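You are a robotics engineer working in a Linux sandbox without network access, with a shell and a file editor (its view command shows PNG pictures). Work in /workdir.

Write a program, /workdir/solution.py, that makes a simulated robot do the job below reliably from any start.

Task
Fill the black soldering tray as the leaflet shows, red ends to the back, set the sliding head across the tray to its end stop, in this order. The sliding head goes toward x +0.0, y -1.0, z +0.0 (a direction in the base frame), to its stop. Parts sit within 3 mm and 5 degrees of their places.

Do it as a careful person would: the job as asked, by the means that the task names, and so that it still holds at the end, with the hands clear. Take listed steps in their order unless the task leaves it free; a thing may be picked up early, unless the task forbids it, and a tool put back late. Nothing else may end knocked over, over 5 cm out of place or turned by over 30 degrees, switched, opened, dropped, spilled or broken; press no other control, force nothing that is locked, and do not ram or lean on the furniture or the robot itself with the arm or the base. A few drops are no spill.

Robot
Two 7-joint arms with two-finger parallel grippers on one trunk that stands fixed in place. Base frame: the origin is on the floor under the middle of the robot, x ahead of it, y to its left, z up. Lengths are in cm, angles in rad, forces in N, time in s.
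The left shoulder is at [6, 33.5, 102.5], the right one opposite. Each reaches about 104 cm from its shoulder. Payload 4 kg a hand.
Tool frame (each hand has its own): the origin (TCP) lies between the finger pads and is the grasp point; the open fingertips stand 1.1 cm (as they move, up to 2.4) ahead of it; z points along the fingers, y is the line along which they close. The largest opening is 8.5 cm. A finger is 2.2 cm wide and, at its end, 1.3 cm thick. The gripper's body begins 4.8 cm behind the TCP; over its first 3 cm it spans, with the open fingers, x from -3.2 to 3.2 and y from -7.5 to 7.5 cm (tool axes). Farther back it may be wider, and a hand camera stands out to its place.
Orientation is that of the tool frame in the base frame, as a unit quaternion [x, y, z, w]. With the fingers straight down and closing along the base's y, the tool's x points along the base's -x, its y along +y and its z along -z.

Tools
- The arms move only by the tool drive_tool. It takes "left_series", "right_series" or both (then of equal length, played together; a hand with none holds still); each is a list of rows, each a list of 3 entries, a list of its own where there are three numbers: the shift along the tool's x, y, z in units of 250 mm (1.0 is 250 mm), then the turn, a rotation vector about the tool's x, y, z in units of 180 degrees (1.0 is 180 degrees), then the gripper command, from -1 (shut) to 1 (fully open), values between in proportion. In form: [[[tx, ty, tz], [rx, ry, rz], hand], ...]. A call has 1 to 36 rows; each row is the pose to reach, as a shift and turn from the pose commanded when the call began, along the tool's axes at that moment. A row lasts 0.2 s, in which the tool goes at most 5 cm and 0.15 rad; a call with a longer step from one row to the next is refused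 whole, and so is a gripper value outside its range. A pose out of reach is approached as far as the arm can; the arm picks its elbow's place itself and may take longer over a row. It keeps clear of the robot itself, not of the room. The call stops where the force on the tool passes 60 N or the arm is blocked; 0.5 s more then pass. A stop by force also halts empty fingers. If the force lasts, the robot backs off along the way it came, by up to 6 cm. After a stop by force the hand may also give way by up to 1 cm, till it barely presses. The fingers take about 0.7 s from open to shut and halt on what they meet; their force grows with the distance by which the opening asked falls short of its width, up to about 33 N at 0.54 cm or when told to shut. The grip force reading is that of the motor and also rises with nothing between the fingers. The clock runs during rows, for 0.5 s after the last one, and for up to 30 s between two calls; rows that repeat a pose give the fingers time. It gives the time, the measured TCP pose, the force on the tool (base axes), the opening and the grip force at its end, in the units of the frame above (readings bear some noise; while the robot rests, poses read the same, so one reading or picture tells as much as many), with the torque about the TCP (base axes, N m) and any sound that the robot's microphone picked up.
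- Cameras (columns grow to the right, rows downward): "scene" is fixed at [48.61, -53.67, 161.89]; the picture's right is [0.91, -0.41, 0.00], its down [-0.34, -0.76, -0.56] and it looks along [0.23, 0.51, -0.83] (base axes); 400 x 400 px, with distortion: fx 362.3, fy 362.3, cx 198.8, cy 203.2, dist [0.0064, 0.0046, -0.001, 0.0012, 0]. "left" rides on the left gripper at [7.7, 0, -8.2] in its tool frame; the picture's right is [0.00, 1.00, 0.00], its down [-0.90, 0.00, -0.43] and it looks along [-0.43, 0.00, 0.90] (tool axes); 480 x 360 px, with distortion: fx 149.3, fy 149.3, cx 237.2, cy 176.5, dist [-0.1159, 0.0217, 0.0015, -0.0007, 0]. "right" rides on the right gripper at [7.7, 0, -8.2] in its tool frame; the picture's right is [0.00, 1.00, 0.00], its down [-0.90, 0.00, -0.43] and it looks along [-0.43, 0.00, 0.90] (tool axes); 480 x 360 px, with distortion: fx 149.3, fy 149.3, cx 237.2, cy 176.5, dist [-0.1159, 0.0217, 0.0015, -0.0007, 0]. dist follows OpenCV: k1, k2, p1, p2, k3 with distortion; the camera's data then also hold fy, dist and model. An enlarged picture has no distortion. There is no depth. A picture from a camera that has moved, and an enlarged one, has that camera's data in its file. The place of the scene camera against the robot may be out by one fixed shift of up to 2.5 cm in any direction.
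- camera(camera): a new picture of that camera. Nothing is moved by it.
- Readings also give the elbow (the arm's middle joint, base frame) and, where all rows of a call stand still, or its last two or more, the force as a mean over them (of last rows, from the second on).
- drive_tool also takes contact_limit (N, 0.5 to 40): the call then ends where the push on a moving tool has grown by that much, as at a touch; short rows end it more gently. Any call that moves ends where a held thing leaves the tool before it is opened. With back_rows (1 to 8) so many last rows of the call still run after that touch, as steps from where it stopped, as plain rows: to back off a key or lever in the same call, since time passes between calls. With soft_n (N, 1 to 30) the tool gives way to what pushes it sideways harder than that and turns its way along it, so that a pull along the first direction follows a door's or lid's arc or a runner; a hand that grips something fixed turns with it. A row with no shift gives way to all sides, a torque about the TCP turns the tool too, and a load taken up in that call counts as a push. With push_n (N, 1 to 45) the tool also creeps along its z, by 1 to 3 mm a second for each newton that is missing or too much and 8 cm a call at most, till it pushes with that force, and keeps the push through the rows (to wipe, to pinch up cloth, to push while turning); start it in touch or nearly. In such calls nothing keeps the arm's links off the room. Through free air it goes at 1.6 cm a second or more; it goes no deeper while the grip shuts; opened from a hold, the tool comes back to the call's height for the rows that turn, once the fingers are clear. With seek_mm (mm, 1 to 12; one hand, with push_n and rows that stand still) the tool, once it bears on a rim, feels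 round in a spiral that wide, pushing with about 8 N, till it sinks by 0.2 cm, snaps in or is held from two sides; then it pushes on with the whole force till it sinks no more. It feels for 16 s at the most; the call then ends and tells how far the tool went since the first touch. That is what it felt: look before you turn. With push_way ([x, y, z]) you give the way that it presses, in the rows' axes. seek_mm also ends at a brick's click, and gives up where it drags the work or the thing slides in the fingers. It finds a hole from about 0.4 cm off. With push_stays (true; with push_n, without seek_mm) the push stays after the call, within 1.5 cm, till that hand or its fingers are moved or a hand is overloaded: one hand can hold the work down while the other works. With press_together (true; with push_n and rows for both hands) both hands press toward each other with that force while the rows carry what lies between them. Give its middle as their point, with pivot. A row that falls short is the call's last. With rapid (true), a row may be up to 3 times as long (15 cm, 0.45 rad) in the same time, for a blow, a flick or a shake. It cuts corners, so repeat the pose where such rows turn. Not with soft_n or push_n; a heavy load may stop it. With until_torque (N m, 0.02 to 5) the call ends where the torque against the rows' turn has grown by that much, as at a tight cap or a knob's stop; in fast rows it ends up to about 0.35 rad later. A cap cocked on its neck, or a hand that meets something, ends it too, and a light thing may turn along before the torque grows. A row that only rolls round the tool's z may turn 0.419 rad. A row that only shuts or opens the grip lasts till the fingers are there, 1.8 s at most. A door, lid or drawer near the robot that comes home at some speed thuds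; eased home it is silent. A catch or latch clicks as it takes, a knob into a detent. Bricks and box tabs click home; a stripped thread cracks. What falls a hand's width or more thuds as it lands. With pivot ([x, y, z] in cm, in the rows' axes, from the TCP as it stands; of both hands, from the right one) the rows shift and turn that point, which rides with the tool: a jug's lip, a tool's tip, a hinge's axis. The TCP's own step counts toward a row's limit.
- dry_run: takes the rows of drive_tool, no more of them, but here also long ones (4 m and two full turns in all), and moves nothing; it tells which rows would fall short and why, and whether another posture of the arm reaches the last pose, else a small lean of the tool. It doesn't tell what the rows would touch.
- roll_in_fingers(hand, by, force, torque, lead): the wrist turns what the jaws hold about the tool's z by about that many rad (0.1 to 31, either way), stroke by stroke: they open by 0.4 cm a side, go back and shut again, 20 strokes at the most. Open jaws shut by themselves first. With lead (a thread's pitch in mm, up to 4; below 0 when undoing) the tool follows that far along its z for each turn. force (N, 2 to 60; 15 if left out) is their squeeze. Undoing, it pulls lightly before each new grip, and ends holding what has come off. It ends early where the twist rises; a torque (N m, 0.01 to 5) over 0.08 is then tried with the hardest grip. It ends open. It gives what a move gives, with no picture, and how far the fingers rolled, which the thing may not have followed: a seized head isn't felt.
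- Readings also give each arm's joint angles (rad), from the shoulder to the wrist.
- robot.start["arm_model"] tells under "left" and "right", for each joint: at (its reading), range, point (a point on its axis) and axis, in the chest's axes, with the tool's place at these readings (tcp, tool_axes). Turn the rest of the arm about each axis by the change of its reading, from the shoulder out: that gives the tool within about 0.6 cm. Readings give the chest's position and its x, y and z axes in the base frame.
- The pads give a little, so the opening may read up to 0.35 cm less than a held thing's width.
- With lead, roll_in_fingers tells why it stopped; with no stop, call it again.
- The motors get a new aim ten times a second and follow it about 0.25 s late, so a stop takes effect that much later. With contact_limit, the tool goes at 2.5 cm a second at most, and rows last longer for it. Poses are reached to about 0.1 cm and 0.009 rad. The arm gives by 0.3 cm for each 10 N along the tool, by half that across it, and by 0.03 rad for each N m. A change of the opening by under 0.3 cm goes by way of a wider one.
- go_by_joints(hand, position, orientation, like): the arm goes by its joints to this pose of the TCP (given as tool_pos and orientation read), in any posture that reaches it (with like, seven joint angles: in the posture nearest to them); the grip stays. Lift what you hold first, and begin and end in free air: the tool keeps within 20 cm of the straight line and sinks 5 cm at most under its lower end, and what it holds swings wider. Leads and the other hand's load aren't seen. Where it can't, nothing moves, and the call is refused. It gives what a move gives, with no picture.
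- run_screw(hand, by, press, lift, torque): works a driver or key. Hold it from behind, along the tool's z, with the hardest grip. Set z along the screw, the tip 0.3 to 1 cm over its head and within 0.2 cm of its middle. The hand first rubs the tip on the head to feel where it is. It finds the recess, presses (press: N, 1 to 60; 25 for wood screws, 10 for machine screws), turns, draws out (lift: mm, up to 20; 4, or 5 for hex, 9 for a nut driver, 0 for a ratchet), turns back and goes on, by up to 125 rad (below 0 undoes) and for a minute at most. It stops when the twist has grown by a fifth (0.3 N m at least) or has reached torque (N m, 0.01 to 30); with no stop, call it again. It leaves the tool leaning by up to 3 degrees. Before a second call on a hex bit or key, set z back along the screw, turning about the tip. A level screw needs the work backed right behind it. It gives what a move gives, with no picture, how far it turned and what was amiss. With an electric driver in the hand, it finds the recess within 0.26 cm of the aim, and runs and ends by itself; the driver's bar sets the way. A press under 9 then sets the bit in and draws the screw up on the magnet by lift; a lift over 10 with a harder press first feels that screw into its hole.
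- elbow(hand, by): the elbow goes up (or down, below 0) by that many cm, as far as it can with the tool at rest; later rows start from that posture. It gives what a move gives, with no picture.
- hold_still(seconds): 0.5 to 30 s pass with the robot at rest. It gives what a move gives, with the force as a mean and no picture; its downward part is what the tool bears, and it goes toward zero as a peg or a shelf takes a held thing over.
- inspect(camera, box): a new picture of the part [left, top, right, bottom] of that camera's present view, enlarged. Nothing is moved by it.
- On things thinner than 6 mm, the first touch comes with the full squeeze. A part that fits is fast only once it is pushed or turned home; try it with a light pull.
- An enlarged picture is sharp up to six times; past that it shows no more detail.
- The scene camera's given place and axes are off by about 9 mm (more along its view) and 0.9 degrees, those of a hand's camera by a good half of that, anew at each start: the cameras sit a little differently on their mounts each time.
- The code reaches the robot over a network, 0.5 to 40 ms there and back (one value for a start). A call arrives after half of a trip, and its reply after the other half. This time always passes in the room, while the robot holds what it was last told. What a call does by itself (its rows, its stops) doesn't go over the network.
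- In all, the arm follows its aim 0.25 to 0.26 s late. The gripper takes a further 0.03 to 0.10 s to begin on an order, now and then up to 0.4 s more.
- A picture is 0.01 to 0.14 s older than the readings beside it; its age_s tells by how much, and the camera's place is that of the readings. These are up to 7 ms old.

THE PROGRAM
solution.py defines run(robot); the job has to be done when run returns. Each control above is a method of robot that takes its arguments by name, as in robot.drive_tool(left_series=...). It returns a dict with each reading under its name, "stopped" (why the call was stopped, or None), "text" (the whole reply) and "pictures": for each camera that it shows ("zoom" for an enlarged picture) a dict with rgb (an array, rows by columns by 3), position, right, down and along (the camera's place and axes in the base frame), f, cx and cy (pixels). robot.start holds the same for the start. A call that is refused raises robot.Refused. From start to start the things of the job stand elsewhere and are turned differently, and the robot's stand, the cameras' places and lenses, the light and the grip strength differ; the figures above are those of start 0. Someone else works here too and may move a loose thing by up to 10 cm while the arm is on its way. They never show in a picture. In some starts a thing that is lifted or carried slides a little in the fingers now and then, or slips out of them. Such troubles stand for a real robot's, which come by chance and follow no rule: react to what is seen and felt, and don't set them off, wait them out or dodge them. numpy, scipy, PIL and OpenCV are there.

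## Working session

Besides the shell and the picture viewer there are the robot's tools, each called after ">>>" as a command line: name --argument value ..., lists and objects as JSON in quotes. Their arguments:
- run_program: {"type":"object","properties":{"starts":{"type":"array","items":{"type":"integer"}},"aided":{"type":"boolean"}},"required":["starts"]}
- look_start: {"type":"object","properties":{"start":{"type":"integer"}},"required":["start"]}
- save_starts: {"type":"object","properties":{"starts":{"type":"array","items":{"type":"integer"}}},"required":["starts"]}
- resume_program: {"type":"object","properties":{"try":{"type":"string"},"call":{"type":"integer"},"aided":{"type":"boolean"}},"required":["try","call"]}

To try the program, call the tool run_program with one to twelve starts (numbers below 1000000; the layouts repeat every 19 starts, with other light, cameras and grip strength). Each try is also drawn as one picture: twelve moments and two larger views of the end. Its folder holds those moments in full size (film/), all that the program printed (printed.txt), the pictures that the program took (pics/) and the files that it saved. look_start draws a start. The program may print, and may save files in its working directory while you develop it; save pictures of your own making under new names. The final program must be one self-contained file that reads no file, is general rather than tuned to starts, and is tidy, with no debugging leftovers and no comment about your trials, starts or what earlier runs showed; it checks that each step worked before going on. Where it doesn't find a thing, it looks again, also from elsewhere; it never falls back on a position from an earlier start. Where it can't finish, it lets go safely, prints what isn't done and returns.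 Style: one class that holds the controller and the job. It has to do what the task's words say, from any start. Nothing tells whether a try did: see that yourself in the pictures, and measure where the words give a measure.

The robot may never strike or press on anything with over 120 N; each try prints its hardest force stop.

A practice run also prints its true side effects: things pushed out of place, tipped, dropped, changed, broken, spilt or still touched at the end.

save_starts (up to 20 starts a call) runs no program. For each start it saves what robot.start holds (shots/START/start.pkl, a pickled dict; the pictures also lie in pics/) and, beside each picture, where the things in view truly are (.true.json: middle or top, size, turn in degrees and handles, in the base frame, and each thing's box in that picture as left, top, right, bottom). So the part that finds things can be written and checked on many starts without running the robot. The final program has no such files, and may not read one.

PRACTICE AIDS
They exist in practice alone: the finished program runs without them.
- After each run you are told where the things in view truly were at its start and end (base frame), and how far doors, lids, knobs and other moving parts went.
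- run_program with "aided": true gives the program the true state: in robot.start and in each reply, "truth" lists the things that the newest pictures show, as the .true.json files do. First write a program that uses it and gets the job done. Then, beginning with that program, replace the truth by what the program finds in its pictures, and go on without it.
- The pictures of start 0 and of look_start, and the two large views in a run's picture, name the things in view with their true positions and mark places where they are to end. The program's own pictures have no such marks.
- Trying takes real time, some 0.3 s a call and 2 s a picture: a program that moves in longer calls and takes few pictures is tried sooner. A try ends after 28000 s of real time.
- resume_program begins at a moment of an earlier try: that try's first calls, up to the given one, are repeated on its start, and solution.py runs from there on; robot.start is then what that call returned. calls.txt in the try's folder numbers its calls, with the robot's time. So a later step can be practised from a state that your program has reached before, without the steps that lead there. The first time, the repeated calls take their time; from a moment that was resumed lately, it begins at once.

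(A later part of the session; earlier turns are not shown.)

```bash
cd /workdir/dev/src; cat a_geometry.py b_models.py
```

```text
"""Fill the soldering tray as the leaflet shows, then slide the head to its end stop.

Lengths are in cm, poses are 4x4 matrices, and a box is [x0, x1, y0, y1, z0, z1].
Things are measured by fitting models of their edges to the hand cameras' pictures.
"""
from functools import cache
from heapq import heappop, heappush
from itertools import islice, product
from types import SimpleNamespace as Record

import cv2
import numpy as np
from numpy.linalg import inv, norm
from scipy.optimize import least_squares
from scipy.spatial.transform import Rotation


# ---------------------------------------------------------------- geometry

def frame(position=(0, 0, 0), turn=(0, 0, 0)):
    pose = np.eye(4)
    pose[:3, :3] = Rotation.from_rotvec(turn).as_matrix()
    pose[:3, 3] = position
    return pose


def twist(pose):
    """The shift and the rotation vector of a pose, as six numbers."""
    return np.r_[pose[:3, 3], Rotation.from_matrix(pose[:3, :3]).as_rotvec()]


def flat(position=(0, 0, 0), yaw=0.0):
    return frame(position, (0, 0, np.radians(yaw)))


def leaning(position, yaw, lean):
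    """A tool pose whose fingers lean from straight down toward the camera's side."""
    return flat(position, yaw) @ frame(turn=(0, -np.radians(lean), 0)) @ frame(turn=(np.pi, 0, 0))


def shifted(pose, shift):
    return frame(shift) @ pose


def carry(pose, points):
    return np.asarray(points, float) @ pose[:3, :3].T + pose[:3, 3]


def unit(vectors):
    return vectors / (norm(vectors, axis=-1, keepdims=True) + 1e-12)


def distance(a, b):
    return norm(a[:3, 3] - b[:3, 3])


def angle(a, b):
    return np.degrees(norm(twist(inv(a) @ b)[3:]))


def heading(pose):
    return np.degrees(np.arctan2(pose[1, 0], pose[0, 0]))


def mirrored(boxes, axis):
    boxes = np.array(boxes, float)
    other = boxes.copy()
    other[:, [2 * axis, 2 * axis + 1]] = -boxes[:, [2 * axis + 1, 2 * axis]]
    return np.vstack([boxes, other])


def grown(boxes, margin):
    return boxes + np.tile((-margin, margin), 3)


def crosses(start, ends, boxes):
    """Which of the lines from one start to many ends pass through a box."""
    way = (ends - start)[:, None] + 1e-9
    a, b = (boxes[:, 0::2] - start) / way, (boxes[:, 1::2] - start) / way
    return (np.minimum(a, b).max(2).clip(min=0) < np.maximum(a, b).min(2).clip(max=1)).any(1)


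def gap(points, boxes, horizon=3.0):
    """The least distance from points to boxes, below zero where one lies inside."""
    near = ((boxes[:, 0::2] < points.max(0) + horizon) & (boxes[:, 1::2] > points.min(0) - horizon)).all(1)
    if not near.any():
        return horizon
    out = np.maximum(boxes[near, 0::2] - points[:, None], points[:, None] - boxes[near, 1::2])
    return min(horizon, (norm(out.clip(min=0), axis=2) + out.max(2).clip(max=0)).min())


def skin(box, step):
    """Points spread over the faces of a box."""
    axes = [np.linspace(a, b, max(1, int(np.ceil((b - a) / step))) + (b > a)) for a, b in zip(box[0::2], box[1::2])]
    points = np.array(list(product(*axes)))
    return points[(np.isclose(points, box[0::2]) | np.isclose(points, box[1::2])).any(1)]


# ---------------------------------------------------------------- the gripper

HANDS = ("left", "right")
SIDE = {"left": 1, "right": -1}
SHOULDER, WRIST, REACH = np.array([6, 33.5, 102.5]), 30.95, 72.9
FULL_OPENING = 8.5
ROLLS = (0, 10, -10, 17, -17, 24, -24)
MOUNT = frame((7.7, 0, -8.2), (0, -np.arctan2(.43, .9), 0)) @ flat(yaw=90)


def fingertip(opening):
    """How far the fingertips stand ahead of the TCP."""
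    return np.sqrt(33.05 - (opening / 2 - .57) ** 2) - 3.3


def gripper_boxes(opening):
    """Pads, finger links and palm in the tool's frame; the slanting links are made of short pieces."""
    y, z = opening / 2, fingertip(opening)
    half = [(-1.1, 1.1, y, y + .8, z - 3.75, z), (-.8, .8, y, y + 1.3, z - 3.75, z - .45),
            (-1.5, 1.5, y, y + 1.4, z - 5, z - 3.6), (-.7, .7, y, y + 3.15, z - 5.7, z - 4.2),
            (-1.5, 1.5, 0, 2, -7.1, -4.8)]
    for y, z in np.linspace((1.27, -7.5), (y + .7, z - 4.2), 7)[1:-1]:
        half.append((-1.9, 1.9, y - .65, y + .65, z - .5, z + .45))
    return mirrored(half, 1)


@cache
def gripper_skin(opening):
    """Points on the hand, its fittings and the wrist, in the tool's frame."""
    turns = np.arange(28) * np.pi / 14
    sections = [(2.1, 2.9, -5.8), (2.7, 3.7, -6.8), (3.2, 4.25, -7.8), (3.5, 4.25, -9)]
    sections += [(3.85, 3.85, z) for z in range(-10, -23, -1)] + [(4.7, 4.7, z) for z in range(-23, -38, -2)]
    rings = [np.c_[x * np.cos(turns), y * np.sin(turns), z + 0 * turns] for x, y, z in sections]
    fittings = [(6.5, 9.8, -1.4, 1.4, -11.7, -8.2), (3.8, 6.5, -.6, .6, -12.6, -10.4),
                (3.5, 8, -4.6, 4.6, -16.6, -14.2), (-5.4, -3, -1.5, 1.5, -12, -8.2)]
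    return np.vstack(rings + [skin(box, .75) for box in gripper_boxes(opening)] + [skin(box, 1.2) for box in fittings])


def stretch(hand, tool):
    """The distance from the shoulder to the wrist."""
    return norm(carry(tool, (0, 0, -WRIST)) - SHOULDER * (1, SIDE[hand], 1))


def attitude(hand, tool):
    """A tool's lean, as a level rotation vector, and its yaw, counted the way that this wrist can turn."""
    lean = np.cross((0, 0, -1), tool[:3, 2])
    lean = unit(lean) * np.arctan2(norm(lean), -tool[2, 2])
    ahead = frame(turn=-lean)[:3, :3] @ tool[:3, 0]
    middle = -SIDE[hand] * np.radians(50)
    yaw = (np.arctan2(ahead[1], ahead[0]) - middle + np.pi) % (2 * np.pi) - np.pi + middle
    return np.r_[lean[:2], yaw]


def reaches(hand, tool):
    return stretch(hand, tool) < REACH and -195 < SIDE[hand] * np.degrees(attitude(hand, tool)[2]) < 100


def between(hand, start, goal, step=3.0):
    """Tool poses along a straight way that starts and ends gently; the step is their mean spacing."""
    a, b = (np.r_[pose[:3, 3], attitude(hand, pose)] for pose in (start, goal))
    count = int(max(norm((b - a)[:3]) / step, (norm((b - a)[3:5]) + abs(b[5] - a[5])) / .09)) + 1
    shares = np.arange(1, count + 1) / count
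    stations = a + (b - a) * (shares ** 2 * (3 - 2 * shares))[:, None]
    return [frame(s[:3], (s[3], s[4], 0)) @ leaning((0, 0, 0), np.degrees(s[5]), 0) for s in stations]


def grasps(body, depths, yaws, rolls=(0,), slides=(0,), best_lean=10):
    """Ways to pinch a box, with the fingertips down to some depth; the tool poses are in the box's frame."""
    corners, face, ways = skin(body, np.inf), skin((-1.1, 1.1, 0, 0, -2.4, 0), .1), []
    for yaw, roll, lean in product(yaws, rolls, range(-50, 51, 5)):
        turn = flat(yaw=yaw) @ frame(turn=(np.radians(roll), 0, 0)) @ leaning((0, 0, 0), 0, lean)
        axis = turn[:3, 1]
        width, span = 2 * body[2 * abs(axis[:2]).argmax() + 1], np.ptp(corners @ axis)
        opening = round(span + (.7 if roll else 1.2), 1)
        pad = carry(turn, face + (0, 0, fingertip(span)))
        for depth, slide in product(depths, slides):
            rise = depth - pad[:, 2].min() + max(0, abs(axis[2]) * (opening / 2 + .8) - .2)
            pads = [pad + side * axis * width / 2 + (0, 0, rise) for side in (1, -1)]
            touching = [(pad[:, 2] > body[4]) & (pad[:, 2] < body[5]) for pad in pads]
            if max(pad[:, 2].min() for pad in pads) < body[5] - .25:
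                x, y, _ = np.mean([pad[touch].mean(0) for pad, touch in zip(pads, touching)], 0) - slide * turn[:3, 0]
                bite = min(-face[touch, 2].mean() for touch in touching) + .1
                cost = .8 / bite + abs(lean - best_lean) / 20 + abs(roll) / 4 + abs((yaw + 45) % 90 - 45) / 10 + 3 * abs(slide)
                ways.append(Record(tool=shifted(turn, (-x, -y, rise)), width=width, opening=opening, bite=bite,
                                   up=np.array([0, 0, 1]), cost=cost))
    return ways


def is_tumbled(part):
    return part.model is LINK and part.pose[2, 2] < .96


def footing(link, yaw=0.0):
    """A level frame under a link, given in the link's own frame, and the link's corners in that level frame."""
    corners = np.vstack([skin(box, np.inf) for box in LINK.boxes])
    level = inv(link.pose) @ flat((*link.pose[:2, 3], carry(link.pose, corners)[:, 2].min()), yaw)
    return level, carry(inv(level), corners)


def sweeps(link):
    """Ways to set one finger of the wide-open hand behind a link, to sweep it out of a corner."""
    level, ways = footing(link)[0], []
    for yaw, lean, side in product(range(0, 360, 10), range(10, 51, 2), (1, -1)):
        turn = leaning((0, 0, 0), yaw, lean)
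        x, y, _ = carry(turn, (-.6, side * (FULL_OPENING / 2 - 1 - .3 * is_tumbled(link)), fingertip(FULL_OPENING) - .3))
        tool = level @ shifted(turn, (-x, -y, .17 - carry(turn, (-1.1, 0, fingertip(FULL_OPENING)))[2]))
        ways.append(Record(tool=tool, width=None, opening=FULL_OPENING, bite=.35, up=level[:3, 2],
                           cost=8 + lean / 20 + 22 * is_tumbled(link), sweep=-2.7 * side * tool[:3, 1]))
    return ways


def square_grasps(link):
    """Ways to pinch a link that has fallen over, by its ends or, clear of its feet, by its walls."""
    yaws, ways = [a + b for a in (0, 180) for b in (0, 12, -12, 24, -24)], []
    for axis, half in ((0, .7), (1, .42)):
        x, y, z = link.pose[:3, axis]
        if abs(z) > .45 or axis == 1 and link.pose[2, 2] < -.6:
            continue
        level, corners = footing(link, np.degrees(np.arctan2(-x, y)))
        for grasp in grasps((-.7, .7, -half, half, 0, corners[:, 2].max()), (.2,), yaws, ROLLS, best_lean=0):
            tool = level @ grasp.tool
            pad = carry(tool, [(x, 0, fingertip(2 * half) - back) for x, back in product((1.1, -1.1), (0, 1.5))])
            lift = max(0, -.5 - pad[:, 2].min()) * axis
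            if lift < .8:
                grasp.tool, grasp.up, grasp.cost = shifted(tool, (0, 0, lift)), level[:3, 2], 2 + grasp.cost
                grasp.opening = round(grasp.opening + .9 * axis, 1)
                ways.append(grasp)
    return ways


def rough_grasps(link):
    """Ways to pinch a link that has fallen over from any side, however it will then sit in the fingers."""
    ways = []
    for yaw in range(0, 180, 15):
        level, corners = footing(link, yaw)
        low, high = corners.min(0), corners.max(0)
        half, middle = (high - low) / 2, (high + low) / 2 * (1, 1, 0)
        for grasp in grasps((-half[0], half[0], -half[1], half[1], 0, high[2]), (.2, .65), (0, 180), best_lean=0):
            grasp.tool, grasp.up, grasp.cost = level @ shifted(grasp.tool, middle), level[:3, 2], 4 * half[1] + 3 + grasp.cost
            ways.append(grasp)
    return ways


def ways_to_take(part):
    """The grasps that may suit a part as it lies, the best first."""
    ways = part.model.grasps + (sweeps(part) if part.model is LINK else [])
    ways += square_grasps(part) + rough_grasps(part) if is_tumbled(part) else []
    return sorted(ways, key=lambda grasp: grasp.cost)


def set_down(place, model, hold, width):
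    """How to leave a held part at a place: the tool's pose, and the tilt and the fall that the hand cannot spare it."""
    tool = place @ inv(hold)
    excess = max(0, np.arccos(np.clip(-tool[2, 2], -1, 1)) - np.radians(50 if tool[2, 0] > 0 else 30))
    tool = frame(place[:3, 3], unit(np.cross(tool[:3, 2], (0, 0, -1))) * excess) @ frame(-place[:3, 3]) @ tool
    lowest = carry(tool @ hold, skin(model.bounds, np.inf))[:, 2].min()
    fall = max(0, lowest - carry(tool, gripper_skin(round(width, 1)))[:, 2].min())
    return shifted(tool, (0, 0, place[2, 3] + model.bounds[4] - lowest + fall)), np.degrees(excess), fall


def crowding(room):
    """What it costs to grasp with so little room."""
    return 8 * max(0, .9 - room) + 25 * max(0, .2 - room)


def pinched(hold):
    """A part's pose in the tool's frame once the pads have squared and centred it."""
    axis = hold[:3, abs(hold[1, :3]).argmax()]
    swing = np.cross(axis, (0, np.sign(axis[1]), 0))
    return frame(hold[:3, 3] * (1, 0, 1), unit(swing) * np.arcsin(norm(swing))) @ frame(turn=twist(hold)[3:])


# ---------------------------------------------------------------- edge models
# An edge sample is [point, tangent, face normal, colour, outline]. The colour (weights of log RGB)
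# is stronger on the tangent's left. An outline counts only where it is seen against the background.

LIGHT, DARK = (1 / 3, 1 / 3, 1 / 3), (-1 / 3, -1 / 3, -1 / 3)
RED, GREEN, BLUE, COPPER, GOLD = (1, -1, 0), (-.5, 1, -.5), (-1, 0, 1), (.4, .8, -1.2), (0, 1, 0)


def segment(a, b, normal, colour, step, outline=False):
    a, b = np.array(a, float), np.array(b, float)
    count = max(1, round(norm(b - a) / step))
    return np.array([[*(a + (b - a) * (k + .5) / count), *unit(b - a), *normal, *colour, outline] for k in range(count)])


def polygon(corners, colour, step, outline=False):
    following = np.roll(corners, -1, 0)
    normal = unit(np.cross(corners, following).sum(0))
    return np.vstack([segment(a, b, normal, colour, step, outline) for a, b in zip(corners, following)])


def rectangle(x0, x1, y0, y1, z, colour, step, outline=False):
    return polygon([(x0, y0, z), (x1, y0, z), (x1, y1, z), (x0, y1, z)], colour, step, outline)


def circle(centre, radius, colour, count=12):
    turns = np.arange(count) * 2 * np.pi / count
    ring = np.c_[np.cos(turns), np.sin(turns), 0 * turns] * radius / np.cos(np.pi / count)
    return polygon(centre + ring, colour, np.inf)


def bore(low, high, radius, colour):
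    """The outlines of a hole along z through a plate."""
    samples = []
    for z, side in ((high, 1), (low, -1)):
        for sample in circle((0, 0, z), radius, colour, 20):
            point, tangent, normal = sample[:3], -side * sample[3:6], side * sample[6:9]
            samples += [np.r_[point, tangent, normal, colour, 1], np.r_[point, -tangent, np.cross(tangent, normal), colour, 1]]
    return np.array(samples)


def silhouette(boxes, colour, step):
    """The outlines of all faces of some boxes."""
    faces = []
    for box, axis, side in product(boxes, range(3), (0, 1)):
        ring = [(side, 0, 0), (side, 1, 0), (side, 1, 1), (side, 0, 1)][::1 if side else -1]
        corners = [[box[2 * k + end] for k, end in enumerate(np.roll(corner, axis))] for corner in ring]
        faces.append(polygon(corners, colour, step, True))
    return np.vstack(faces)


def shape(edges, boxes=(), **more):
    optional = {"key": None, "gripped": None, "seated": None, "least_facing": .35}
    return Record(edges=np.vstack(edges), boxes=np.reshape(boxes, (-1, 6)), **optional | more)


def pads_model(opening):
    """The outlines of the finger pads as the hand's camera sees them, about the point between the fingertips."""
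    edges = []
    for side in (1, -1):
        inner, outer = side * opening / 2, side * (opening / 2 + .65)
        lines = [((.55, inner, 0), (-.55, inner, 0)), ((-1.1, inner, -.6), (-1.1, inner, -3)),
                 ((1, outer - side * .1, -.23), (1, inner + side * .1, -.23)), ((1.1, outer, -1.1), (1.1, outer, -.6))]
        edges += [segment(*line[::side], (.7, 0, -.7), DARK, .08) for line in lines]
    return shape(edges)


# ---------------------------------------------------------------- the machine and its parts
# The tray's frame has its origin in the tray's middle, level with the tops of the fences.
# A part has a coloured patch by which it is noticed, and a key feature that tells it from look-alikes.

COLUMNS, ROWS, POSTS = (9.3, 3.1, -3.1, -9.3), (3.16, -3.16), (13.1, -13.1)
BENCH, PLATE, FLOOR = -2.38, -1.93, -1.28


def tilts(*angles):
    """For each of some angles, the turns that tilt a thing by so much to every side."""
    ways = [np.array([np.cos(a), np.sin(a), 0]) for a in np.arange(8) * np.pi / 4]
    return [[frame(turn=np.radians(tilt) * way) for way in ways[:8 if tilt % 180 else 1]] for tilt in angles]


def tray_model():
    quarter = [(0, .2, 0, 1.86), (0, 1.2, 1.86, 2.26), (5.12, 6.52, 1.86, 2.26), (6.12, 6.52, 0, 1.86)]
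    column = mirrored(mirrored([(*piece, -1.5, 0) for piece in quarter], 0), 1)
    fences = np.vstack([column + (0, 0, y, y, 0, 0) for y in COLUMNS])
    rim = mirrored(mirrored([(6.9, 7.39, 0, 14.98, -2, -.36), (0, 7.39, 14.5, 14.98, -2, -.36)], 0), 1)
    pins = [box for y in COLUMNS for box in ((-.2, .2, y - .7, y + .7, 0, .85), (-.18, .18, y - .18, y + .18, 0, 1.65))]
    posts = [(x - .3, x + .3, y - .3, y + .3, -.2, 1.65) for x, y in product(ROWS, POSTS)]
    edges = [rectangle(*box[:4], 0, LIGHT, .35, True) for box in fences]
    edges += [circle((x, y, -.245), .595, LIGHT) for x, y in product(ROWS, POSTS)]
    border = [rectangle(-7.39, 7.39, -14.98, 14.98, -.36, DARK, .8, True)]
    border += [rectangle(6.9, 7.39, y - 1.88, y + 1.88, -.36, RED, .6) for y in COLUMNS]
    return shape(edges + border, np.vstack([fences, rim, pins, posts]), border=shape(border))


def panel_model():
    """A solar panel, with its red end toward +x."""
    bounds = np.array([-2.9, 2.9, -1.8, 1.8, -.15, .15])
    band, cell = rectangle(2.11, 2.88, -1.79, 1.79, .16, RED, .3), rectangle(-2.01, 2.1, -1.59, 1.59, .16, BLUE, .4)
    tabs = [rectangle(x - .24, x + .24, -.66, .66, .16, GOLD, .17) for x in (2.5, -2.5)]
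    return shape([band, cell, *tabs], bounds, name="panel", bounds=bounds, turns=(0,), swing=.08, key=shape([band], least_facing=.6),
                 patch=Record(hues=(-15, 13), lengths=(2.4, 4.6), width=.3, centre=(2.5, 0, .15), yaws=(90, -90), play=0),
                 grasps=grasps(bounds, (-.8, -.45, -.13), (0, 180, 90, -90), slides=(0, .7, -.7)),
                 rests=tilts(0, 15, 30), usual=(-14, 8))


def link_model():
    """A copper link: a bridge on two feet, with its channel along x. Between the fingers, its hole is not dark."""
    sides = mirrored([(-.69, .69, .28, .415, -.69, .56), (-.69, .69, .28, .935, -.69, -.6)], 1)
    boxes = np.vstack([(-.69, .69, -.415, .415, .55, .64), sides])
    pierced = mirrored(mirrored([(.29, .69, 0, .415, .55, .64), (0, .69, .275, .415, .55, .64)], 0), 1)
    outline, hole = silhouette(boxes, COPPER, .15), circle((0, 0, .68), .268, DARK, 20)
    rim = silhouette(boxes, COPPER, .1)
    rim = rim[(rim[:, 2] > .5) | (abs(rim[:, 0]) > .45) & (abs(rim[:, 1]) > .3)]
    yaws = [a + b for a in range(0, 360, 90) for b in range(-30, 31, 10)]
    upright = grasps((-.7, .7, -.42, .42, -.7, .7), (-.45,), yaws, ROLLS, slides=(0, .5), best_lean=30)
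    return shape([outline, hole], boxes, name="link", turns=(0, 180), swing=.05, key=shape([hole], least_facing=.6),
                 seated=shape([outline, hole], boxes),
                 gripped=shape([rim, bore(.55, .68, .268, COPPER)], np.vstack([pierced, sides])),
                 bounds=np.array([-.7, .7, -.95, .95, -.7, .7]),
                 patch=Record(hues=(12, 37), lengths=(1.1, 3.4), width=.85, centre=(0, 0, 0), yaws=range(0, 180, 10), play=0),
                 grasps=upright, rests=tilts(0, 180, 113, 90, 23, 45, 68, 135, 157), usual=(5, 33))


def bar_model():
    """A green hold-down bar, lying along x, with a hole near each end. Once it is seated, posts fill the holes.

    A loose bar may lie on any of its faces, so it is looked for as a square rod with plain faces.
    """
    def outline(box):
        return np.vstack([silhouette([box], GREEN, .4), silhouette(mirrored([(13.7, *box[1:])], 0), GREEN, .12)])

    bounds, rod = np.array([-14.1, 14.1, -.695, .695, -.6, .6]), np.array([-14.1, 14.1, -.66, .66, -.63, .63])
    holes, edges = [circle((x, 0, .6), .385, DARK, 20) for x in POSTS], outline(rod)
    return shape([edges], rod, name="bar", bounds=bounds, turns=(0, 180), swing=.04, usual=(0, -32),
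                 key=shape([edges[abs(edges[:, 0]) > 14.09]], rod), holes=shape(holes),
                 gripped=shape([outline(bounds), *holes], bounds, key=shape(holes)), seated=shape([outline(bounds)], bounds),
                 rests=[[frame(turn=np.radians((roll, pitch, 0))) for pitch in (0, 8, -8, 16, -16)] for roll in (0, 30, -30)],
                 grasps=grasps(bounds, (-.4, -.05), (0, 180), slides=(0, 1.5, -1.5)),
                 patch=Record(hues=(115, 165), lengths=(20, 33), width=.8, centre=(0, 0, 0), yaws=(0,), play=4))


TRAY, PANEL, LINK, BAR = tray_model(), panel_model(), link_model(), bar_model()

# The rail with its stops, the sliding head at the start of its way, and the leaflet's corner behind them.
HEAD_START, HEAD_STOP = 23, -18
RAIL = np.array([(10, 13, -24, 27.5, -2.1, 3.6), (10.2, 12.8, -24, -21.6, 3, 5.1), (10.2, 12.8, 25.6, 26.9, 3, 5.1)])
SPOOL = [(10.15 - 2.55 * np.cos(a), 10.15 + 2.55 * np.cos(a), 21.4, 24.6, 8.6, 11.2 + 2.55 * np.sin(a + .2))
         for a in np.arange(8) * .2]
HEAD = np.array([(9.2, 13.7, 20.5, 25.5, 1.3, 4.7), (10.1, 12.8, 21.7, 24.3, 4.7, 8.6), (0, 12.8, 21.7, 24.3, 7, 8.6),
                 (9.5, 10.7, 21.1, 24.9, 7.4, 11.9), (-1.9, 7.1, 21.1, 24.9, 7.1, 11.7), (-1.5, 4.5, 20, 25.5, 1.6, 9),
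                 (-1.5, 1.5, 21.5, 24.5, 11.5, 17), (-2, 2, 21, 25, 17, 18.1), *SPOOL])
MACHINE = np.vstack([RAIL, HEAD, (21, 60, -26, 14, -2, 25)])
FIXTURES = np.vstack([MACHINE, TRAY.boxes])
GROUND = np.array([(-90, 90, -90, 90, -9, BENCH), (-7.8, 13.5, -23.2, 28.3, -9, PLATE), (-7.4, 7.4, -15, 15, -9, FLOOR)])
# The piece of the rack, with its two ribs, under a panel that lies on it.
RACK = np.array([(-3.4, 3.4, -3.4, 3.4, -2, -1.1), *mirrored([(1.6, 2.1, -3.4, 3.4, -2, -.15)], 0)])
# What stands at the sides of the bench, and all that a travelling hand keeps clear of.
NEIGHBOURS = np.array([(-13, -3, -60, -44, -2, 5), (-21, 60, -90, -53, -2, 14), (-21, 60, 49, 90, -2, -.6)])
CLUTTER = np.vstack([grown(MACHINE, .7), NEIGHBOURS, (-21, 60, -90, 90, -9, -.6), (-7.4, 7.4, -15, 15, -2, 1.7)])
```

```bash
cd /workdir/dev/src; cat c_vision.py
```

```text
# ---------------------------------------------------------------- pictures

def pixels(view, points):
    seen = carry(view.world, points)
    return view.centre + view.focus * seen[..., :2] / seen[..., 2:].clip(min=.1)


def on_level(view, spots, height):
    """Where the lines of sight through some pixels meet a level plane."""
    rays = np.c_[(np.atleast_2d(spots) - view.centre) / view.focus, np.ones(len(np.atleast_2d(spots)))]
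    rays = rays @ view.world[:3, :3]
    return view.eye + rays * (height - view.eye[2]) / rays[:, 2:].clip(max=-1e-3)


def shades(view, spots):
    """The log colours at some rows of pixels."""
    spots = spots.astype(np.float32)
    return cv2.remap(view.image, spots[..., 0], spots[..., 1], cv2.INTER_LINEAR, borderMode=cv2.BORDER_REPLICATE)


def in_sight(view, points, screens=()):
    spots = pixels(view, points)
    seen = ((spots > 3) & (spots < np.array(view.image.shape[1::-1]) - 4)).all(1)
    for pose, boxes in [*view.screens, *screens]:
        seen &= ~crosses(carry(inv(pose), view.eye), carry(inv(pose), points), boxes)
    return seen


def shown_edges(view, model, pose, screens=()):
    """The edge samples of a model that a view should show, and their normals in the picture."""
    eye, edges = carry(inv(pose), view.eye), model.edges
    rays = unit(eye - edges[:, :3])
    facing, beyond = (rays * edges[:, 6:9]).sum(1), (rays * np.cross(edges[:, 3:6], edges[:, 6:9])).sum(1)
    spaced = np.arange(len(edges)) * .618 % 1 < 1.2 * np.hypot(facing, beyond)
    edges = edges[np.where(edges[:, 12], (facing > 0) & (beyond <= 0), facing > model.least_facing) & spaced]
    edges = edges[in_sight(view, carry(pose, edges[:, :3]), screens)]
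    points, tangents, normals = edges[:, :3], edges[:, 3:6], edges[:, 6:9]
    beside = points + .02 * np.cross(tangents, normals)
    inner = (edges[:, 12] > 0) & crosses(eye, 2 * beside - eye, model.boxes)
    edges = edges[~inner & ~crosses(eye, points + .02 * normals, model.boxes)]
    along = unit(pixels(view, carry(pose, edges[:, :3] + .01 * edges[:, 3:6])) - pixels(view, carry(pose, edges[:, :3])))
    return edges, np.c_[-along[:, 1], along[:, 0]]


def scale(view, points):
    """Pixels per cm at some points."""
    return view.focus / np.median(carry(view.world, points)[:, 2])


def sweep(view, model, poses, reach, step, screens=(), ways=((1, 0, 0), (0, 1, 0))):
    """The best of some poses, each tried with shifts along some ways, and its score."""
    steps = np.arange(-round(reach / step), round(reach / step) + 1) * step
    shifts = np.array(list(product(steps, repeat=len(ways)))) @ np.array(ways)
    best = (poses[0], -1)
    for pose in poses:
        edges, normals = shown_edges(view, model, pose, screens)
        if len(edges) < 8:
            continue
        points = carry(pose, edges[:, :3])
        spots = pixels(view, points[:, None] + shifts)
        across = normals[:, None] * max(1, .7 * step * scale(view, points))
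        contrast = (shades(view, spots - across) - shades(view, spots + across)) @ edges[:, 9:12, None]
        scores = np.tanh(contrast[..., 0] / .4).mean(0) - .01 * norm(shifts, axis=1) / reach
        if scores.max() > best[1]:
            best = (shifted(pose, shifts[scores.argmax()]), scores.max())
    return best


def find_edges(view, model, pose, reach, screens):
    """Where the picture shows each edge sample, searched along its normal."""
    edges, normals = shown_edges(view, model, pose, screens)
    if len(edges) == 0:
        return Record(view=view, points=edges[:, :3], spots=normals, normals=normals, count=0, slack=1)
    points = carry(pose, edges[:, :3])
    spots, density = pixels(view, points), scale(view, points)
    reach = max(2, reach * density)
    offsets = np.arange(-reach - 2, reach + 2.25, .5)
    lines = spots[:, None] + offsets[:, None] * normals[:, None]
    along = 1.5 * normals[:, None, ::-1] * (1, -1)
    profile = sum(shades(view, lines + k * along) for k in (-1, 0, 1)) / 3
    rows, offsets = np.arange(len(edges)), offsets[2:-2]
    contrast = ((profile[:, :-4] - profile[:, 4:]) @ edges[:, 9:12, None])[..., 0]
    chosen = (contrast * np.exp(-.5 * (offsets / reach) ** 2) * (abs(offsets) <= reach)).argmax(1)

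    # Blur shifts an edge of the log picture toward its dark side, so it is placed by the plain values.
    slope = np.exp(profile[:, :-4]) - np.exp(profile[:, 4:])
    slope = (slope @ unit(slope[rows, chosen])[..., None])[..., 0]
    peak = (slope * (abs(offsets - offsets[chosen, None]) <= 1.5)).argmax(1).clip(1, len(offsets) - 2)
    before, top, after = (slope[rows, peak + k] for k in (-1, 0, 1))
    found = (contrast[rows, chosen] > .06) & (top >= before) & (top >= after)
    offset = offsets[peak] + .5 * ((before - after) / (2 * (before - 2 * top + after) - 1e-9)).clip(-1, 1)
    return Record(view=view, points=edges[found, :3], spots=(spots + offset[:, None] * normals)[found],
                  normals=normals[found], count=len(edges), slack=max(1, .035 * density))


def fit(views, model, pose, spread, reaches=(.4, .25, .12, .06), screens=()):
    """Fit a model to the edges in some views; gives its pose and the share of its edges that were found.

    The spread tells how far (cm, rad) each of its six freedoms is likely to be from the given pose.
    """
    first, stiffness = pose, 1 / np.array(spread, float) ** 2
    for reach in reaches:
        finds = [find_edges(view, model, pose, reach, screens) for view in views]
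        if sum(len(find.points) for find in finds) < 8:
            return first, 0.0

        def misses(at):
            return np.concatenate([((pixels(f.view, carry(at, f.points)) - f.spots) * f.normals).sum(1) / f.slack
                                   for f in finds])

        for _ in range(4):
            miss = misses(pose)
            slopes = np.stack([(misses(pose @ frame(e[:3], e[3:])) - miss) / 1e-4 for e in 1e-4 * np.eye(6)], 1)
            weights = 1 / (1 + (miss / max(.5, 1.5 * np.median(abs(miss)))) ** 2)
            step = -np.linalg.solve(slopes.T @ (slopes * weights[:, None]) + np.diag(stiffness),
                                    slopes.T @ (weights * miss) + stiffness * twist(inv(first) @ pose))
            pose = pose @ frame(step[:3], step[3:])
    return pose, (abs(miss) < 1).sum() / sum(find.count for find in finds)


def coloured(view, hues, saturation):
    """Which pixels of a view lie within some range of hues."""
    hue, vividness, brightness = np.moveaxis(view.hsv, 2, 0)
    return ((2. * hue - hues[0]) % 360 <= hues[1] - hues[0]) & (vividness > saturation) & (brightness > 40)


def densest(values, span):
    """Which of some values lie in the stretch of a given length that holds most of them."""
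    ordered = np.sort(values)
    low = ordered[(np.searchsorted(ordered, ordered + span) - np.arange(len(ordered))).argmax()]
    return (values >= low) & (values <= low + span)


def stripes(points, length):
    """Split some points on a level into straight stripes, which may touch or cross."""
    for _ in range(3):
        if len(points) > 200:
            turned = (carry(flat(yaw=yaw), points) for yaw in range(180))
            along, across, _ = max(turned, key=lambda turned: densest(turned[:, 1], 1.3).sum()).T
            inside = abs(across - np.median(across[densest(across, 1.3)])) < 1
            inside[inside] = densest(along[inside], length)
            yield points[inside]
            points = points[~inside]


def patches(view, patch, height):
    """The middles and directions of the spots in a view that have a certain colour and size."""
    _, labels, sizes, _ = cv2.connectedComponentsWithStats(coloured(view, patch.hues, 50).astype(np.uint8))
    spots = [on_level(view, np.argwhere(labels == label)[:, ::-1], height)
             for label in np.flatnonzero(sizes[1:, cv2.CC_STAT_AREA] > 30) + 1]
    for points in stripes(np.vstack(spots), patch.lengths[1] - 1) if patch.play and spots else spots:
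        middle, sides, yaw = cv2.minAreaRect(points[:, :2].astype(np.float32))
        if patch.lengths[0] < max(sides) < patch.lengths[1] and min(sides) > patch.width:
            yield np.r_[middle, height], yaw + 90 * (sides[1] > sides[0])


def locate(view, model, guesses, reach, spread, screens=(), **options):
    """The pose near one of some guesses that suits a view best, and how well it does."""
    pose, _ = sweep(view, model, guesses, reach, .1, screens, **options)
    pose, quality = fit([view], model, pose, spread, (.3, .2, .12, .06), screens)
    if model.key and len(shown_edges(view, model.key, pose, screens)[0]) > 12:
        if fit([view], model.key, pose, (.02, .02, .02, .01, .01, .01), (.06,), screens)[1] < .5:
            quality /= 2
    return pose, quality


def identify(view, model, place, yaw):
    """The pose of the part whose coloured patch is seen at some place, and how well it suits the view."""
    rises = (-1.2, 0, 1.2) if model.bounds[1] > 1 else (0,)
    places = [on_level(view, pixels(view, place), place[2] + rise)[0] for rise in rises]
    slides = np.arange(-model.patch.play, model.patch.play + .1, .8)
    best = (None, -1)
    for rests in model.rests:
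        guesses = [flat(place, yaw + turn) @ rest @ frame(np.subtract((slide, 0, 0), model.patch.centre))
                   for place, turn, rest, slide in product(places, model.patch.yaws, rests, slides)]
        best = max(best, locate(view, model, guesses, .4, (.8, .8, .8, .1, .1, .2)), key=lambda find: find[1])
        if best[1] > .82:
            return best
    return polish(view, model, *best) if best[1] > .45 else best


def polish(view, model, pose, quality):
    """Try a doubtful pose a little nearer, farther and otherwise tilted, for as long as that helps."""
    for _ in range(3):
        ray = unit(view.eye - pose[:3, 3])
        guesses = [shifted(pose, ray * nearer) @ tilt for nearer, tilt in product((0, -.6, .6), sum(tilts(0, 8), []))]
        better, fitting = locate(view, model, guesses, .3, (.8, .8, .8, .15, .15, .2))
        if fitting < quality + .03:
            break
        pose, quality = better, fitting
    return pose, quality


def meeting_point(views, places):
    """Where the lines of sight from several views to some places come closest."""
    rays = [unit(place - view.eye) for view, place in zip(views, places)]
    weights = [np.eye(3) - .97 * np.outer(ray, ray) for ray in rays]
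    return np.linalg.solve(sum(weights), sum(weight @ place for weight, place in zip(weights, places)))


def displaced(view, shift):
    """A view in which everything is taken to lie off by some shift."""
    return Record(**vars(view) | {"world": view.world @ frame(shift), "eye": view.eye - shift})


def reconcile(views, model, place):
    """The pose of a small part near some place that suits several views best, and how well it does."""
    def search(pose, step):
        return [sweep(view, model, [pose], 1.2, step, ways=view.world[:2, :3]) for view in views]

    guesses = [flat(place, yaw) @ rest for yaw, rest in product(model.patch.yaws, sum(model.rests, []))]
    guesses.sort(key=lambda guess: -sum(score for _, score in search(guess, .15)))
    best = (frame(place), 0)
    for pose in guesses[:30]:
        for reaches in ((.3, .2), (.2, .12), (.12, .06)):
            places = [found[:3, 3] for found, _ in search(pose, .08)]
            middle = meeting_point(views, places)
            aligned = [displaced(view, seen - middle) for view, seen in zip(views, places)]
            pose, _ = fit(aligned, model, shifted(pose, middle - pose[:3, 3]), (.3, .3, .3, .2, .2, .2), reaches)
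        quality = np.mean([locate(view, model, [pose], .5, (.3, .3, .3, .03, .03, .03))[1] for view in views])
        best = max(best, (pose, quality), key=lambda find: find[1])
    return best
```

```bash
cd /workdir/dev/src; cat d_robot.py
```

```text
# ---------------------------------------------------------------- the job

class Mishap(Exception):
    """A step did not go as planned."""


class TrayJob:
    POSTURE = [0.3, 0.5, -0.1, 1.4, 0.0, 1.1, -0.3]
    ABOVE, HOVER = (0, 0, 4.2), (0, 0, 3.4)
    SPOTS = [(-14, 8), (-14, 28), (-14, -10), (0, 35), (17, 27), (0, -32), (0, 8), (0, -8), (-14, -30),
             (14, 40), (14, -36), (-6, 46), (-4, -44)]

    def __init__(self, robot):
        self.robot = robot
        self.state = robot.start
        self.lens = {hand: robot.start["pictures"][hand] for hand in HANDS}
        self.mount = {hand: MOUNT for hand in HANDS}
        self.tool = {hand: self.reading(hand) for hand in HANDS}
        self.averaged = {hand: 1 for hand in HANDS}
        self.asked = {hand: FULL_OPENING for hand in HANDS}
        self.hand = "left"
        self.tray = self.held = self.sought = None
        self.ground, self.searches = GROUND, 0
        self.loose, self.vacated, self.failed = [], [], []
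        self.slots = [Record(model=model, pose=pose, filled=False) for model, pose in
                      [(PANEL, flat((ROWS[0], y, -.32))) for y in COLUMNS]
                      + [(PANEL, flat((ROWS[1], y, -.32))) for y in COLUMNS[::-1]]
                      + [(LINK, flat((0, y, .53), 90)) for y in COLUMNS]
                      + [(BAR, flat((x, 0, .43), 90)) for x in ROWS]]

    # ------------------------------------------------------------ plain moves of the working hand

    def reading(self, hand):
        return frame(self.state[f"{hand}_tool_pos"], Rotation.from_quat(self.state[f"{hand}_orientation"]).as_rotvec())

    def here(self):
        return self.tool[self.hand]

    def opening(self):
        return float(np.clip(self.state[f"{self.hand}_gripper_width"], 0, FULL_OPENING))

    def arrive(self, aim):
        """Take in a move's result. The arm is steadier than its readings, so they only nudge the known pose."""
        hand, reading = self.hand, self.reading(self.hand)
        arrived = not self.state["stopped"] and distance(reading, aim) < .7 and angle(reading, aim) < 3
        self.averaged[hand] = min(self.averaged[hand] + 1, 15) if arrived else 1
        nudge = twist(inv(aim) @ reading) / self.averaged[hand]
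        self.tool[hand] = aim @ frame(nudge[:3], nudge[3:])
        if self.held and self.opening() < self.held.narrowest:
            self.held = None
            raise Mishap("a part slipped out of the fingers")
        return arrived

    def command(self, control, **arguments):
        try:
            return getattr(self.robot, control)(**arguments)
        except self.robot.Refused as refusal:
            raise Mishap(f"the robot refused a call ({refusal})") from refusal

    def drive(self, poses, **options):
        """Drive through some poses, one row each; tells whether the tool got to the last."""
        grip = 2 * self.asked[self.hand] / FULL_OPENING - 1
        for first in range(0, len(poses), 36):
            batch = poses[first:first + 36]
            steps = [twist(inv(self.here()) @ pose) for pose in batch]
            rows = [[(step[:3] / 25).tolist(), (step[3:] / np.pi).tolist(), grip] for step in steps]
            self.state = self.command("drive_tool", **{f"{self.hand}_series": rows}, **options)
            if not self.arrive(batch[-1]):
                return False
        return True

    def move(self, goal):
        return self.drive(between(self.hand, self.here(), goal) + [goal])

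    def feel(self, legs, force, wobble=0.0, soft=30):
        """Creep along some legs, each a goal and a step, until something is touched; gives the distance left.

        A touch counts once it stops the tool a second time at the same place. The arm follows its rows
        most exactly in the soft mode, which is by default so stiff that it does not give way.
        """
        poses = [self.here()]
        for goal, step in legs:
            start = poses[-1]
            way = twist(inv(start) @ goal)
            count = int(max(norm(way[:3]) / step, norm(way[3:]) / .05)) + 1
            poses += [start @ frame(way[:3] * k / count, way[3:] * k / count) for k in range(1, count + 1)]
        for k in range(2, count):
            poses[-k] = shifted(poses[-k], wobble * np.array([np.cos(k), np.sin(k), 0]))
        while len(poses) > 1:
            before = self.here()
            if self.drive(poses[1:], contact_limit=force, soft_n=soft) or distance(before, self.here()) < .3:
                break
            poses = poses[max(1, np.argmin([distance(pose, self.here()) for pose in poses])):]
        return float((self.here() - goal)[:3, 3] @ unit((start - goal)[:3, 3]))

    def set_opening(self, opening):
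        if opening != self.asked[self.hand] or abs(opening - self.opening()) > .3:
            self.asked[self.hand] = opening
            self.drive([self.here()])

    def home_pose(self):
        return leaning((46, 35 * SIDE[self.hand], 105), 0, 10)

    def untwist(self):
        """Bring the arm into the posture from which it works."""
        goal = self.home_pose()
        self.state = self.command("go_by_joints", hand=self.hand, position=goal[:3, 3].tolist(), like=self.POSTURE,
                                  orientation=Rotation.from_matrix(goal[:3, :3]).as_quat().tolist())
        self.arrive(goal)

    def use(self, hand):
        """Make a hand the working one, once the other is out of the way."""
        if hand != self.hand:
            self.travel(self.home_pose())
            self.hand = hand

    # ------------------------------------------------------------ travelling

    def room(self, tool, boxes, opening=None):
        """How far the hand, with what it holds, stays from some boxes in the tray's frame."""
        points = gripper_skin(round(opening or max(self.opening(), self.asked[self.hand]), 1))
        if self.held and not opening:
            points = np.vstack([points, carry(self.held.hold, skin(self.held.model.bounds, 1))])
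        return gap(carry(inv(self.tray) @ tool, points), boxes)

    def is_free(self, start, goal, tight):
        """Whether a straight way keeps clear of things; near some tight places, it need only be no tighter."""
        longest = max(REACH, stretch(self.hand, start), stretch(self.hand, goal)) + .01
        return all(stretch(self.hand, pose) < longest
                   and self.room(pose, CLUTTER) > min(1, *(room - .2 + .08 * distance(pose, end) for end, room in tight))
                   for pose in between(self.hand, start, goal, 1.5))

    def stations(self, pose):
        """Places by way of which the hand may come to a pose or leave it."""
        side, (x, y, z) = SIDE[self.hand], self.on_tray(pose)
        shifts = [(0, 0, 2), (0, 0, 5), (0, 0, 10), (-3, 0, 16), (-5, 0, 24)]
        shifts += [(-5, 0, 2), (-10, 0, 2), (0, 4 * side, 0), (-.7, 4 * side, 1), (-1.5, 9 * side, 1)]
        shifts += [(front - x, aside - y, max(0, 4.5 - z)) for front in (-9.5, -13) for aside in (y, 14, 34 * side)]
        places = [shifted(pose, shift) for shift in shifts] + [pose @ frame((0, 0, -back)) for back in (8, 16, 24)]
        return [place for place in places if stretch(self.hand, place) < REACH + .3 and self.room(place, CLUTTER) > .8]

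    def route(self, goal):
        """Tool poses along the shortest and lowest way found that keeps clear of the machine."""
        start = self.here()
        tight = [(end, self.room(end, CLUTTER)) for end in (start, goal)]
        places = [start, goal, *self.stations(start), *self.stations(goal)]
        queue, reached = [(0, 0, [0])], set()
        while queue:
            _, length, way = heappop(queue)
            last = places[way[-1]]
            if way[-1] in reached or reached and not self.is_free(places[way[-2]], last, tight):
                continue
            if last is goal:
                return [pose for a, b in zip(way, way[1:]) for pose in between(self.hand, places[a], places[b])] + [goal]
            reached.add(way[-1])
            for k, place in enumerate(places):
                further = length + 3 + norm((place - last)[:3, 3] * (1, 1, 7 if self.held else 1))
                heappush(queue, (further + distance(place, goal), further, way + [k]))
        raise Mishap("there is no clear way for the hand")

    def withdraw(self):
        """Feel the way up into the open, if the hand is down among things."""
        if self.room(self.here(), CLUTTER) < 1:
            places = [shifted(self.here(), (0, 0, 3.8)), self.here() @ frame((0, 0, -4.5))]
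            self.feel([(max(places, key=lambda place: min(1, self.room(place, MACHINE))), .5)], 12)

    def travel(self, goal):
        """Go to a pose; an arm that gets stuck on the way is brought back into its usual posture first."""
        if self.drive(self.route(goal)):
            return
        self.withdraw()
        self.drive(self.route(shifted(self.here(), (self.home_pose() - self.here())[:3, 3])))
        if distance(self.here(), self.home_pose()) < 8:
            self.untwist()
        if not self.drive(self.route(goal)):
            raise Mishap("the arm did not get through")

    # ------------------------------------------------------------ looking

    def look(self, point, radius):
        """An enlarged picture of the surroundings of a point."""
        lens, tool = self.lens[self.hand], self.here()
        world = inv(tool @ self.mount[self.hand])
        x, y, depth = carry(world, point)
        off = np.array([x, y]) / depth
        squeeze = 1 + lens["dist"][0] * (off @ off) + lens["dist"][1] * (off @ off) ** 2
        size = np.array(lens["rgb"].shape[1::-1])
        half = size / size[1] * np.clip(lens["f"] * np.arctan(radius / depth), 27, size[1] / 2 - 1)
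        middle = np.clip((lens["cx"], lens["cy"]) + lens["f"] * off * squeeze, half, size - half)
        box = [int(side) for side in (*(middle - half), *(middle + half))]
        picture = self.command("inspect", camera=self.hand, box=box)["pictures"]["zoom"]
        rgb = cv2.GaussianBlur(picture["rgb"].astype(np.float32), (0, 0), .7)
        screens = [(tool, gripper_boxes(self.opening()))] + ([] if self.tray is None else [(self.tray, MACHINE)])
        return Record(image=np.log(rgb + 20), hsv=cv2.cvtColor(rgb.astype(np.uint8), cv2.COLOR_RGB2HSV),
                      focus=picture["f"], centre=np.array([picture["cx"], picture["cy"]]), world=world,
                      eye=inv(world)[:3, 3], tool=tool, screens=screens)

    def viewpoints(self, point, away, leans=(20, 30, 40, 50), yaws=(0, -30, 30, -60, 60, -90)):
        """Tool poses from which the camera sees a point from so far away."""
        sight = carry(MOUNT, away * unit(np.array([0, -.12, 1])))
        for lean, yaw in product(leans, yaws):
            pose = leaning((0, 0, 0), yaw * SIDE[self.hand], lean)
            pose[:3, 3] = point - carry(pose, sight)
            eye, aim = carry(inv(self.tray), [(pose @ MOUNT)[:3, 3], point])
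            if (stretch(self.hand, pose) < REACH - .8 and self.room(pose, CLUTTER) > 1.2
                    and not crosses(eye, aim[None], grown(MACHINE, .8))[0]):
                yield pose

    def find_fingertips(self):
        """The pose of the point between the open fingertips, in the camera's frame."""
        best = Record(quality=0)
        for x, y in ((62, 38), (56, 44), (66, 30), (58, 22)):
            self.move(leaning((x, y * SIDE[self.hand], 104), 0, 28))
            model, tips = pads_model(self.opening()), self.here() @ frame((0, 0, fingertip(self.opening())))
            view = self.look(carry(tips, (0, 0, -.7)), 5.5)
            view.screens = []
            tips, _ = sweep(view, model, [tips @ frame((0, 0, z)) for z in np.arange(-2, 2.1, .2)], 1.5, .1)
            tips, quality = fit([view], model, tips, (1, 1, 1, .003, .003, .03), (.25, .12, .06))
            self.note("pads", quality, twist(inv(view.tool) @ tips))
            if quality > best.quality:
                best = Record(quality=quality, pose=view.world @ tips)
            if quality > .8:
                break
        if best.quality < .5:
            raise Mishap("the camera does not show the fingers")
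        return best.pose

    def find_tray(self):
        """Search the bench for the tray, from one place after another."""
        for x, y in ((52, 8), (52, -5), (58, 25), (45, 12)):
            self.move(leaning((x, y * SIDE[self.hand], 104), 0, 25))
            guess = flat((x + 18, 0, 76))
            view = self.look(guess[:3, 3], 35)
            pose, _ = sweep(view, TRAY.border, [guess @ flat(yaw=yaw) for yaw in range(-15, 16, 5)], 22, .6)
            pose, quality = fit([view], TRAY.border, pose, (3, 3, 3, .005, .005, .1), (1.5, 1, .5, .3))
            self.note("tray", quality, twist(pose))
            if quality > .55:
                return pose
        raise Mishap("the tray is not to be found")

    def calibrate(self):
        """Work out how the camera sits on the hand, and where the tray stands, from views of fingers and tray."""
        side, sightings = SIDE[self.hand], []
        tips, tips_on_tool = self.find_fingertips(), np.array([0, 0, fingertip(self.opening())])
        first = self.mount[self.hand] = shifted(MOUNT, tips_on_tool - (MOUNT @ tips)[:3, 3])
        if self.tray is None:
            self.tray = self.find_tray()
        for place, yaw, lean in (((-6, 3, 11), 0, 20), ((-1, 2, 11), -90, 22), ((-6, 2, 11), -170, 5),
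                                 ((-8, 6, 9), -30, 30), ((-5, 4, 10), 45, 12)):
            self.travel(leaning(carry(self.tray, np.multiply(place, (1, side, 1))), yaw * side, lean))
            view = self.look(self.tray[:3, 3], 15)
            pose, _ = sweep(view, TRAY, [shifted(self.tray, (0, 0, z)) for z in (0, -.4, .4, -.8, .8)], 1.6, .2)
            pose, quality = fit([view], TRAY, pose, (1, 1, 1, .01, .01, .03), (.3, .2, .12, .06))
            self.note("sighting", quality, twist(pose))
            if quality > .5:
                sightings.append((view.tool, view.world @ pose))
            if len(sightings) == 4:
                break
        if len(sightings) < 3:
            raise Mishap("the tray is not seen well enough")

        def unpack(x):
            return first @ frame(x[:3], x[3:6]), flat(x[6:9], x[9])

        def misses(x):
            mount, tray = unpack(x)
            seen = [twist(inv(tray) @ tool @ mount @ pose) * (1, 1, 1, 15, 15, 30) for tool, pose in sightings]
            fingers = twist(mount @ tips)
            return np.concatenate([*seen, 3 * (fingers[:3] - tips_on_tool), [fingers[3:] @ (-18, 0, 24)]])

        result = least_squares(misses, np.r_[np.zeros(6), self.tray[:3, 3], 0], loss="soft_l1", f_scale=.1)
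        self.mount[self.hand], self.tray = unpack(result.x)
        self.note("calib", self.hand, result.x, np.sqrt((result.fun[:-4].reshape(-1, 6) ** 2).mean(0)), len(sightings), result.fun[-4:])
```

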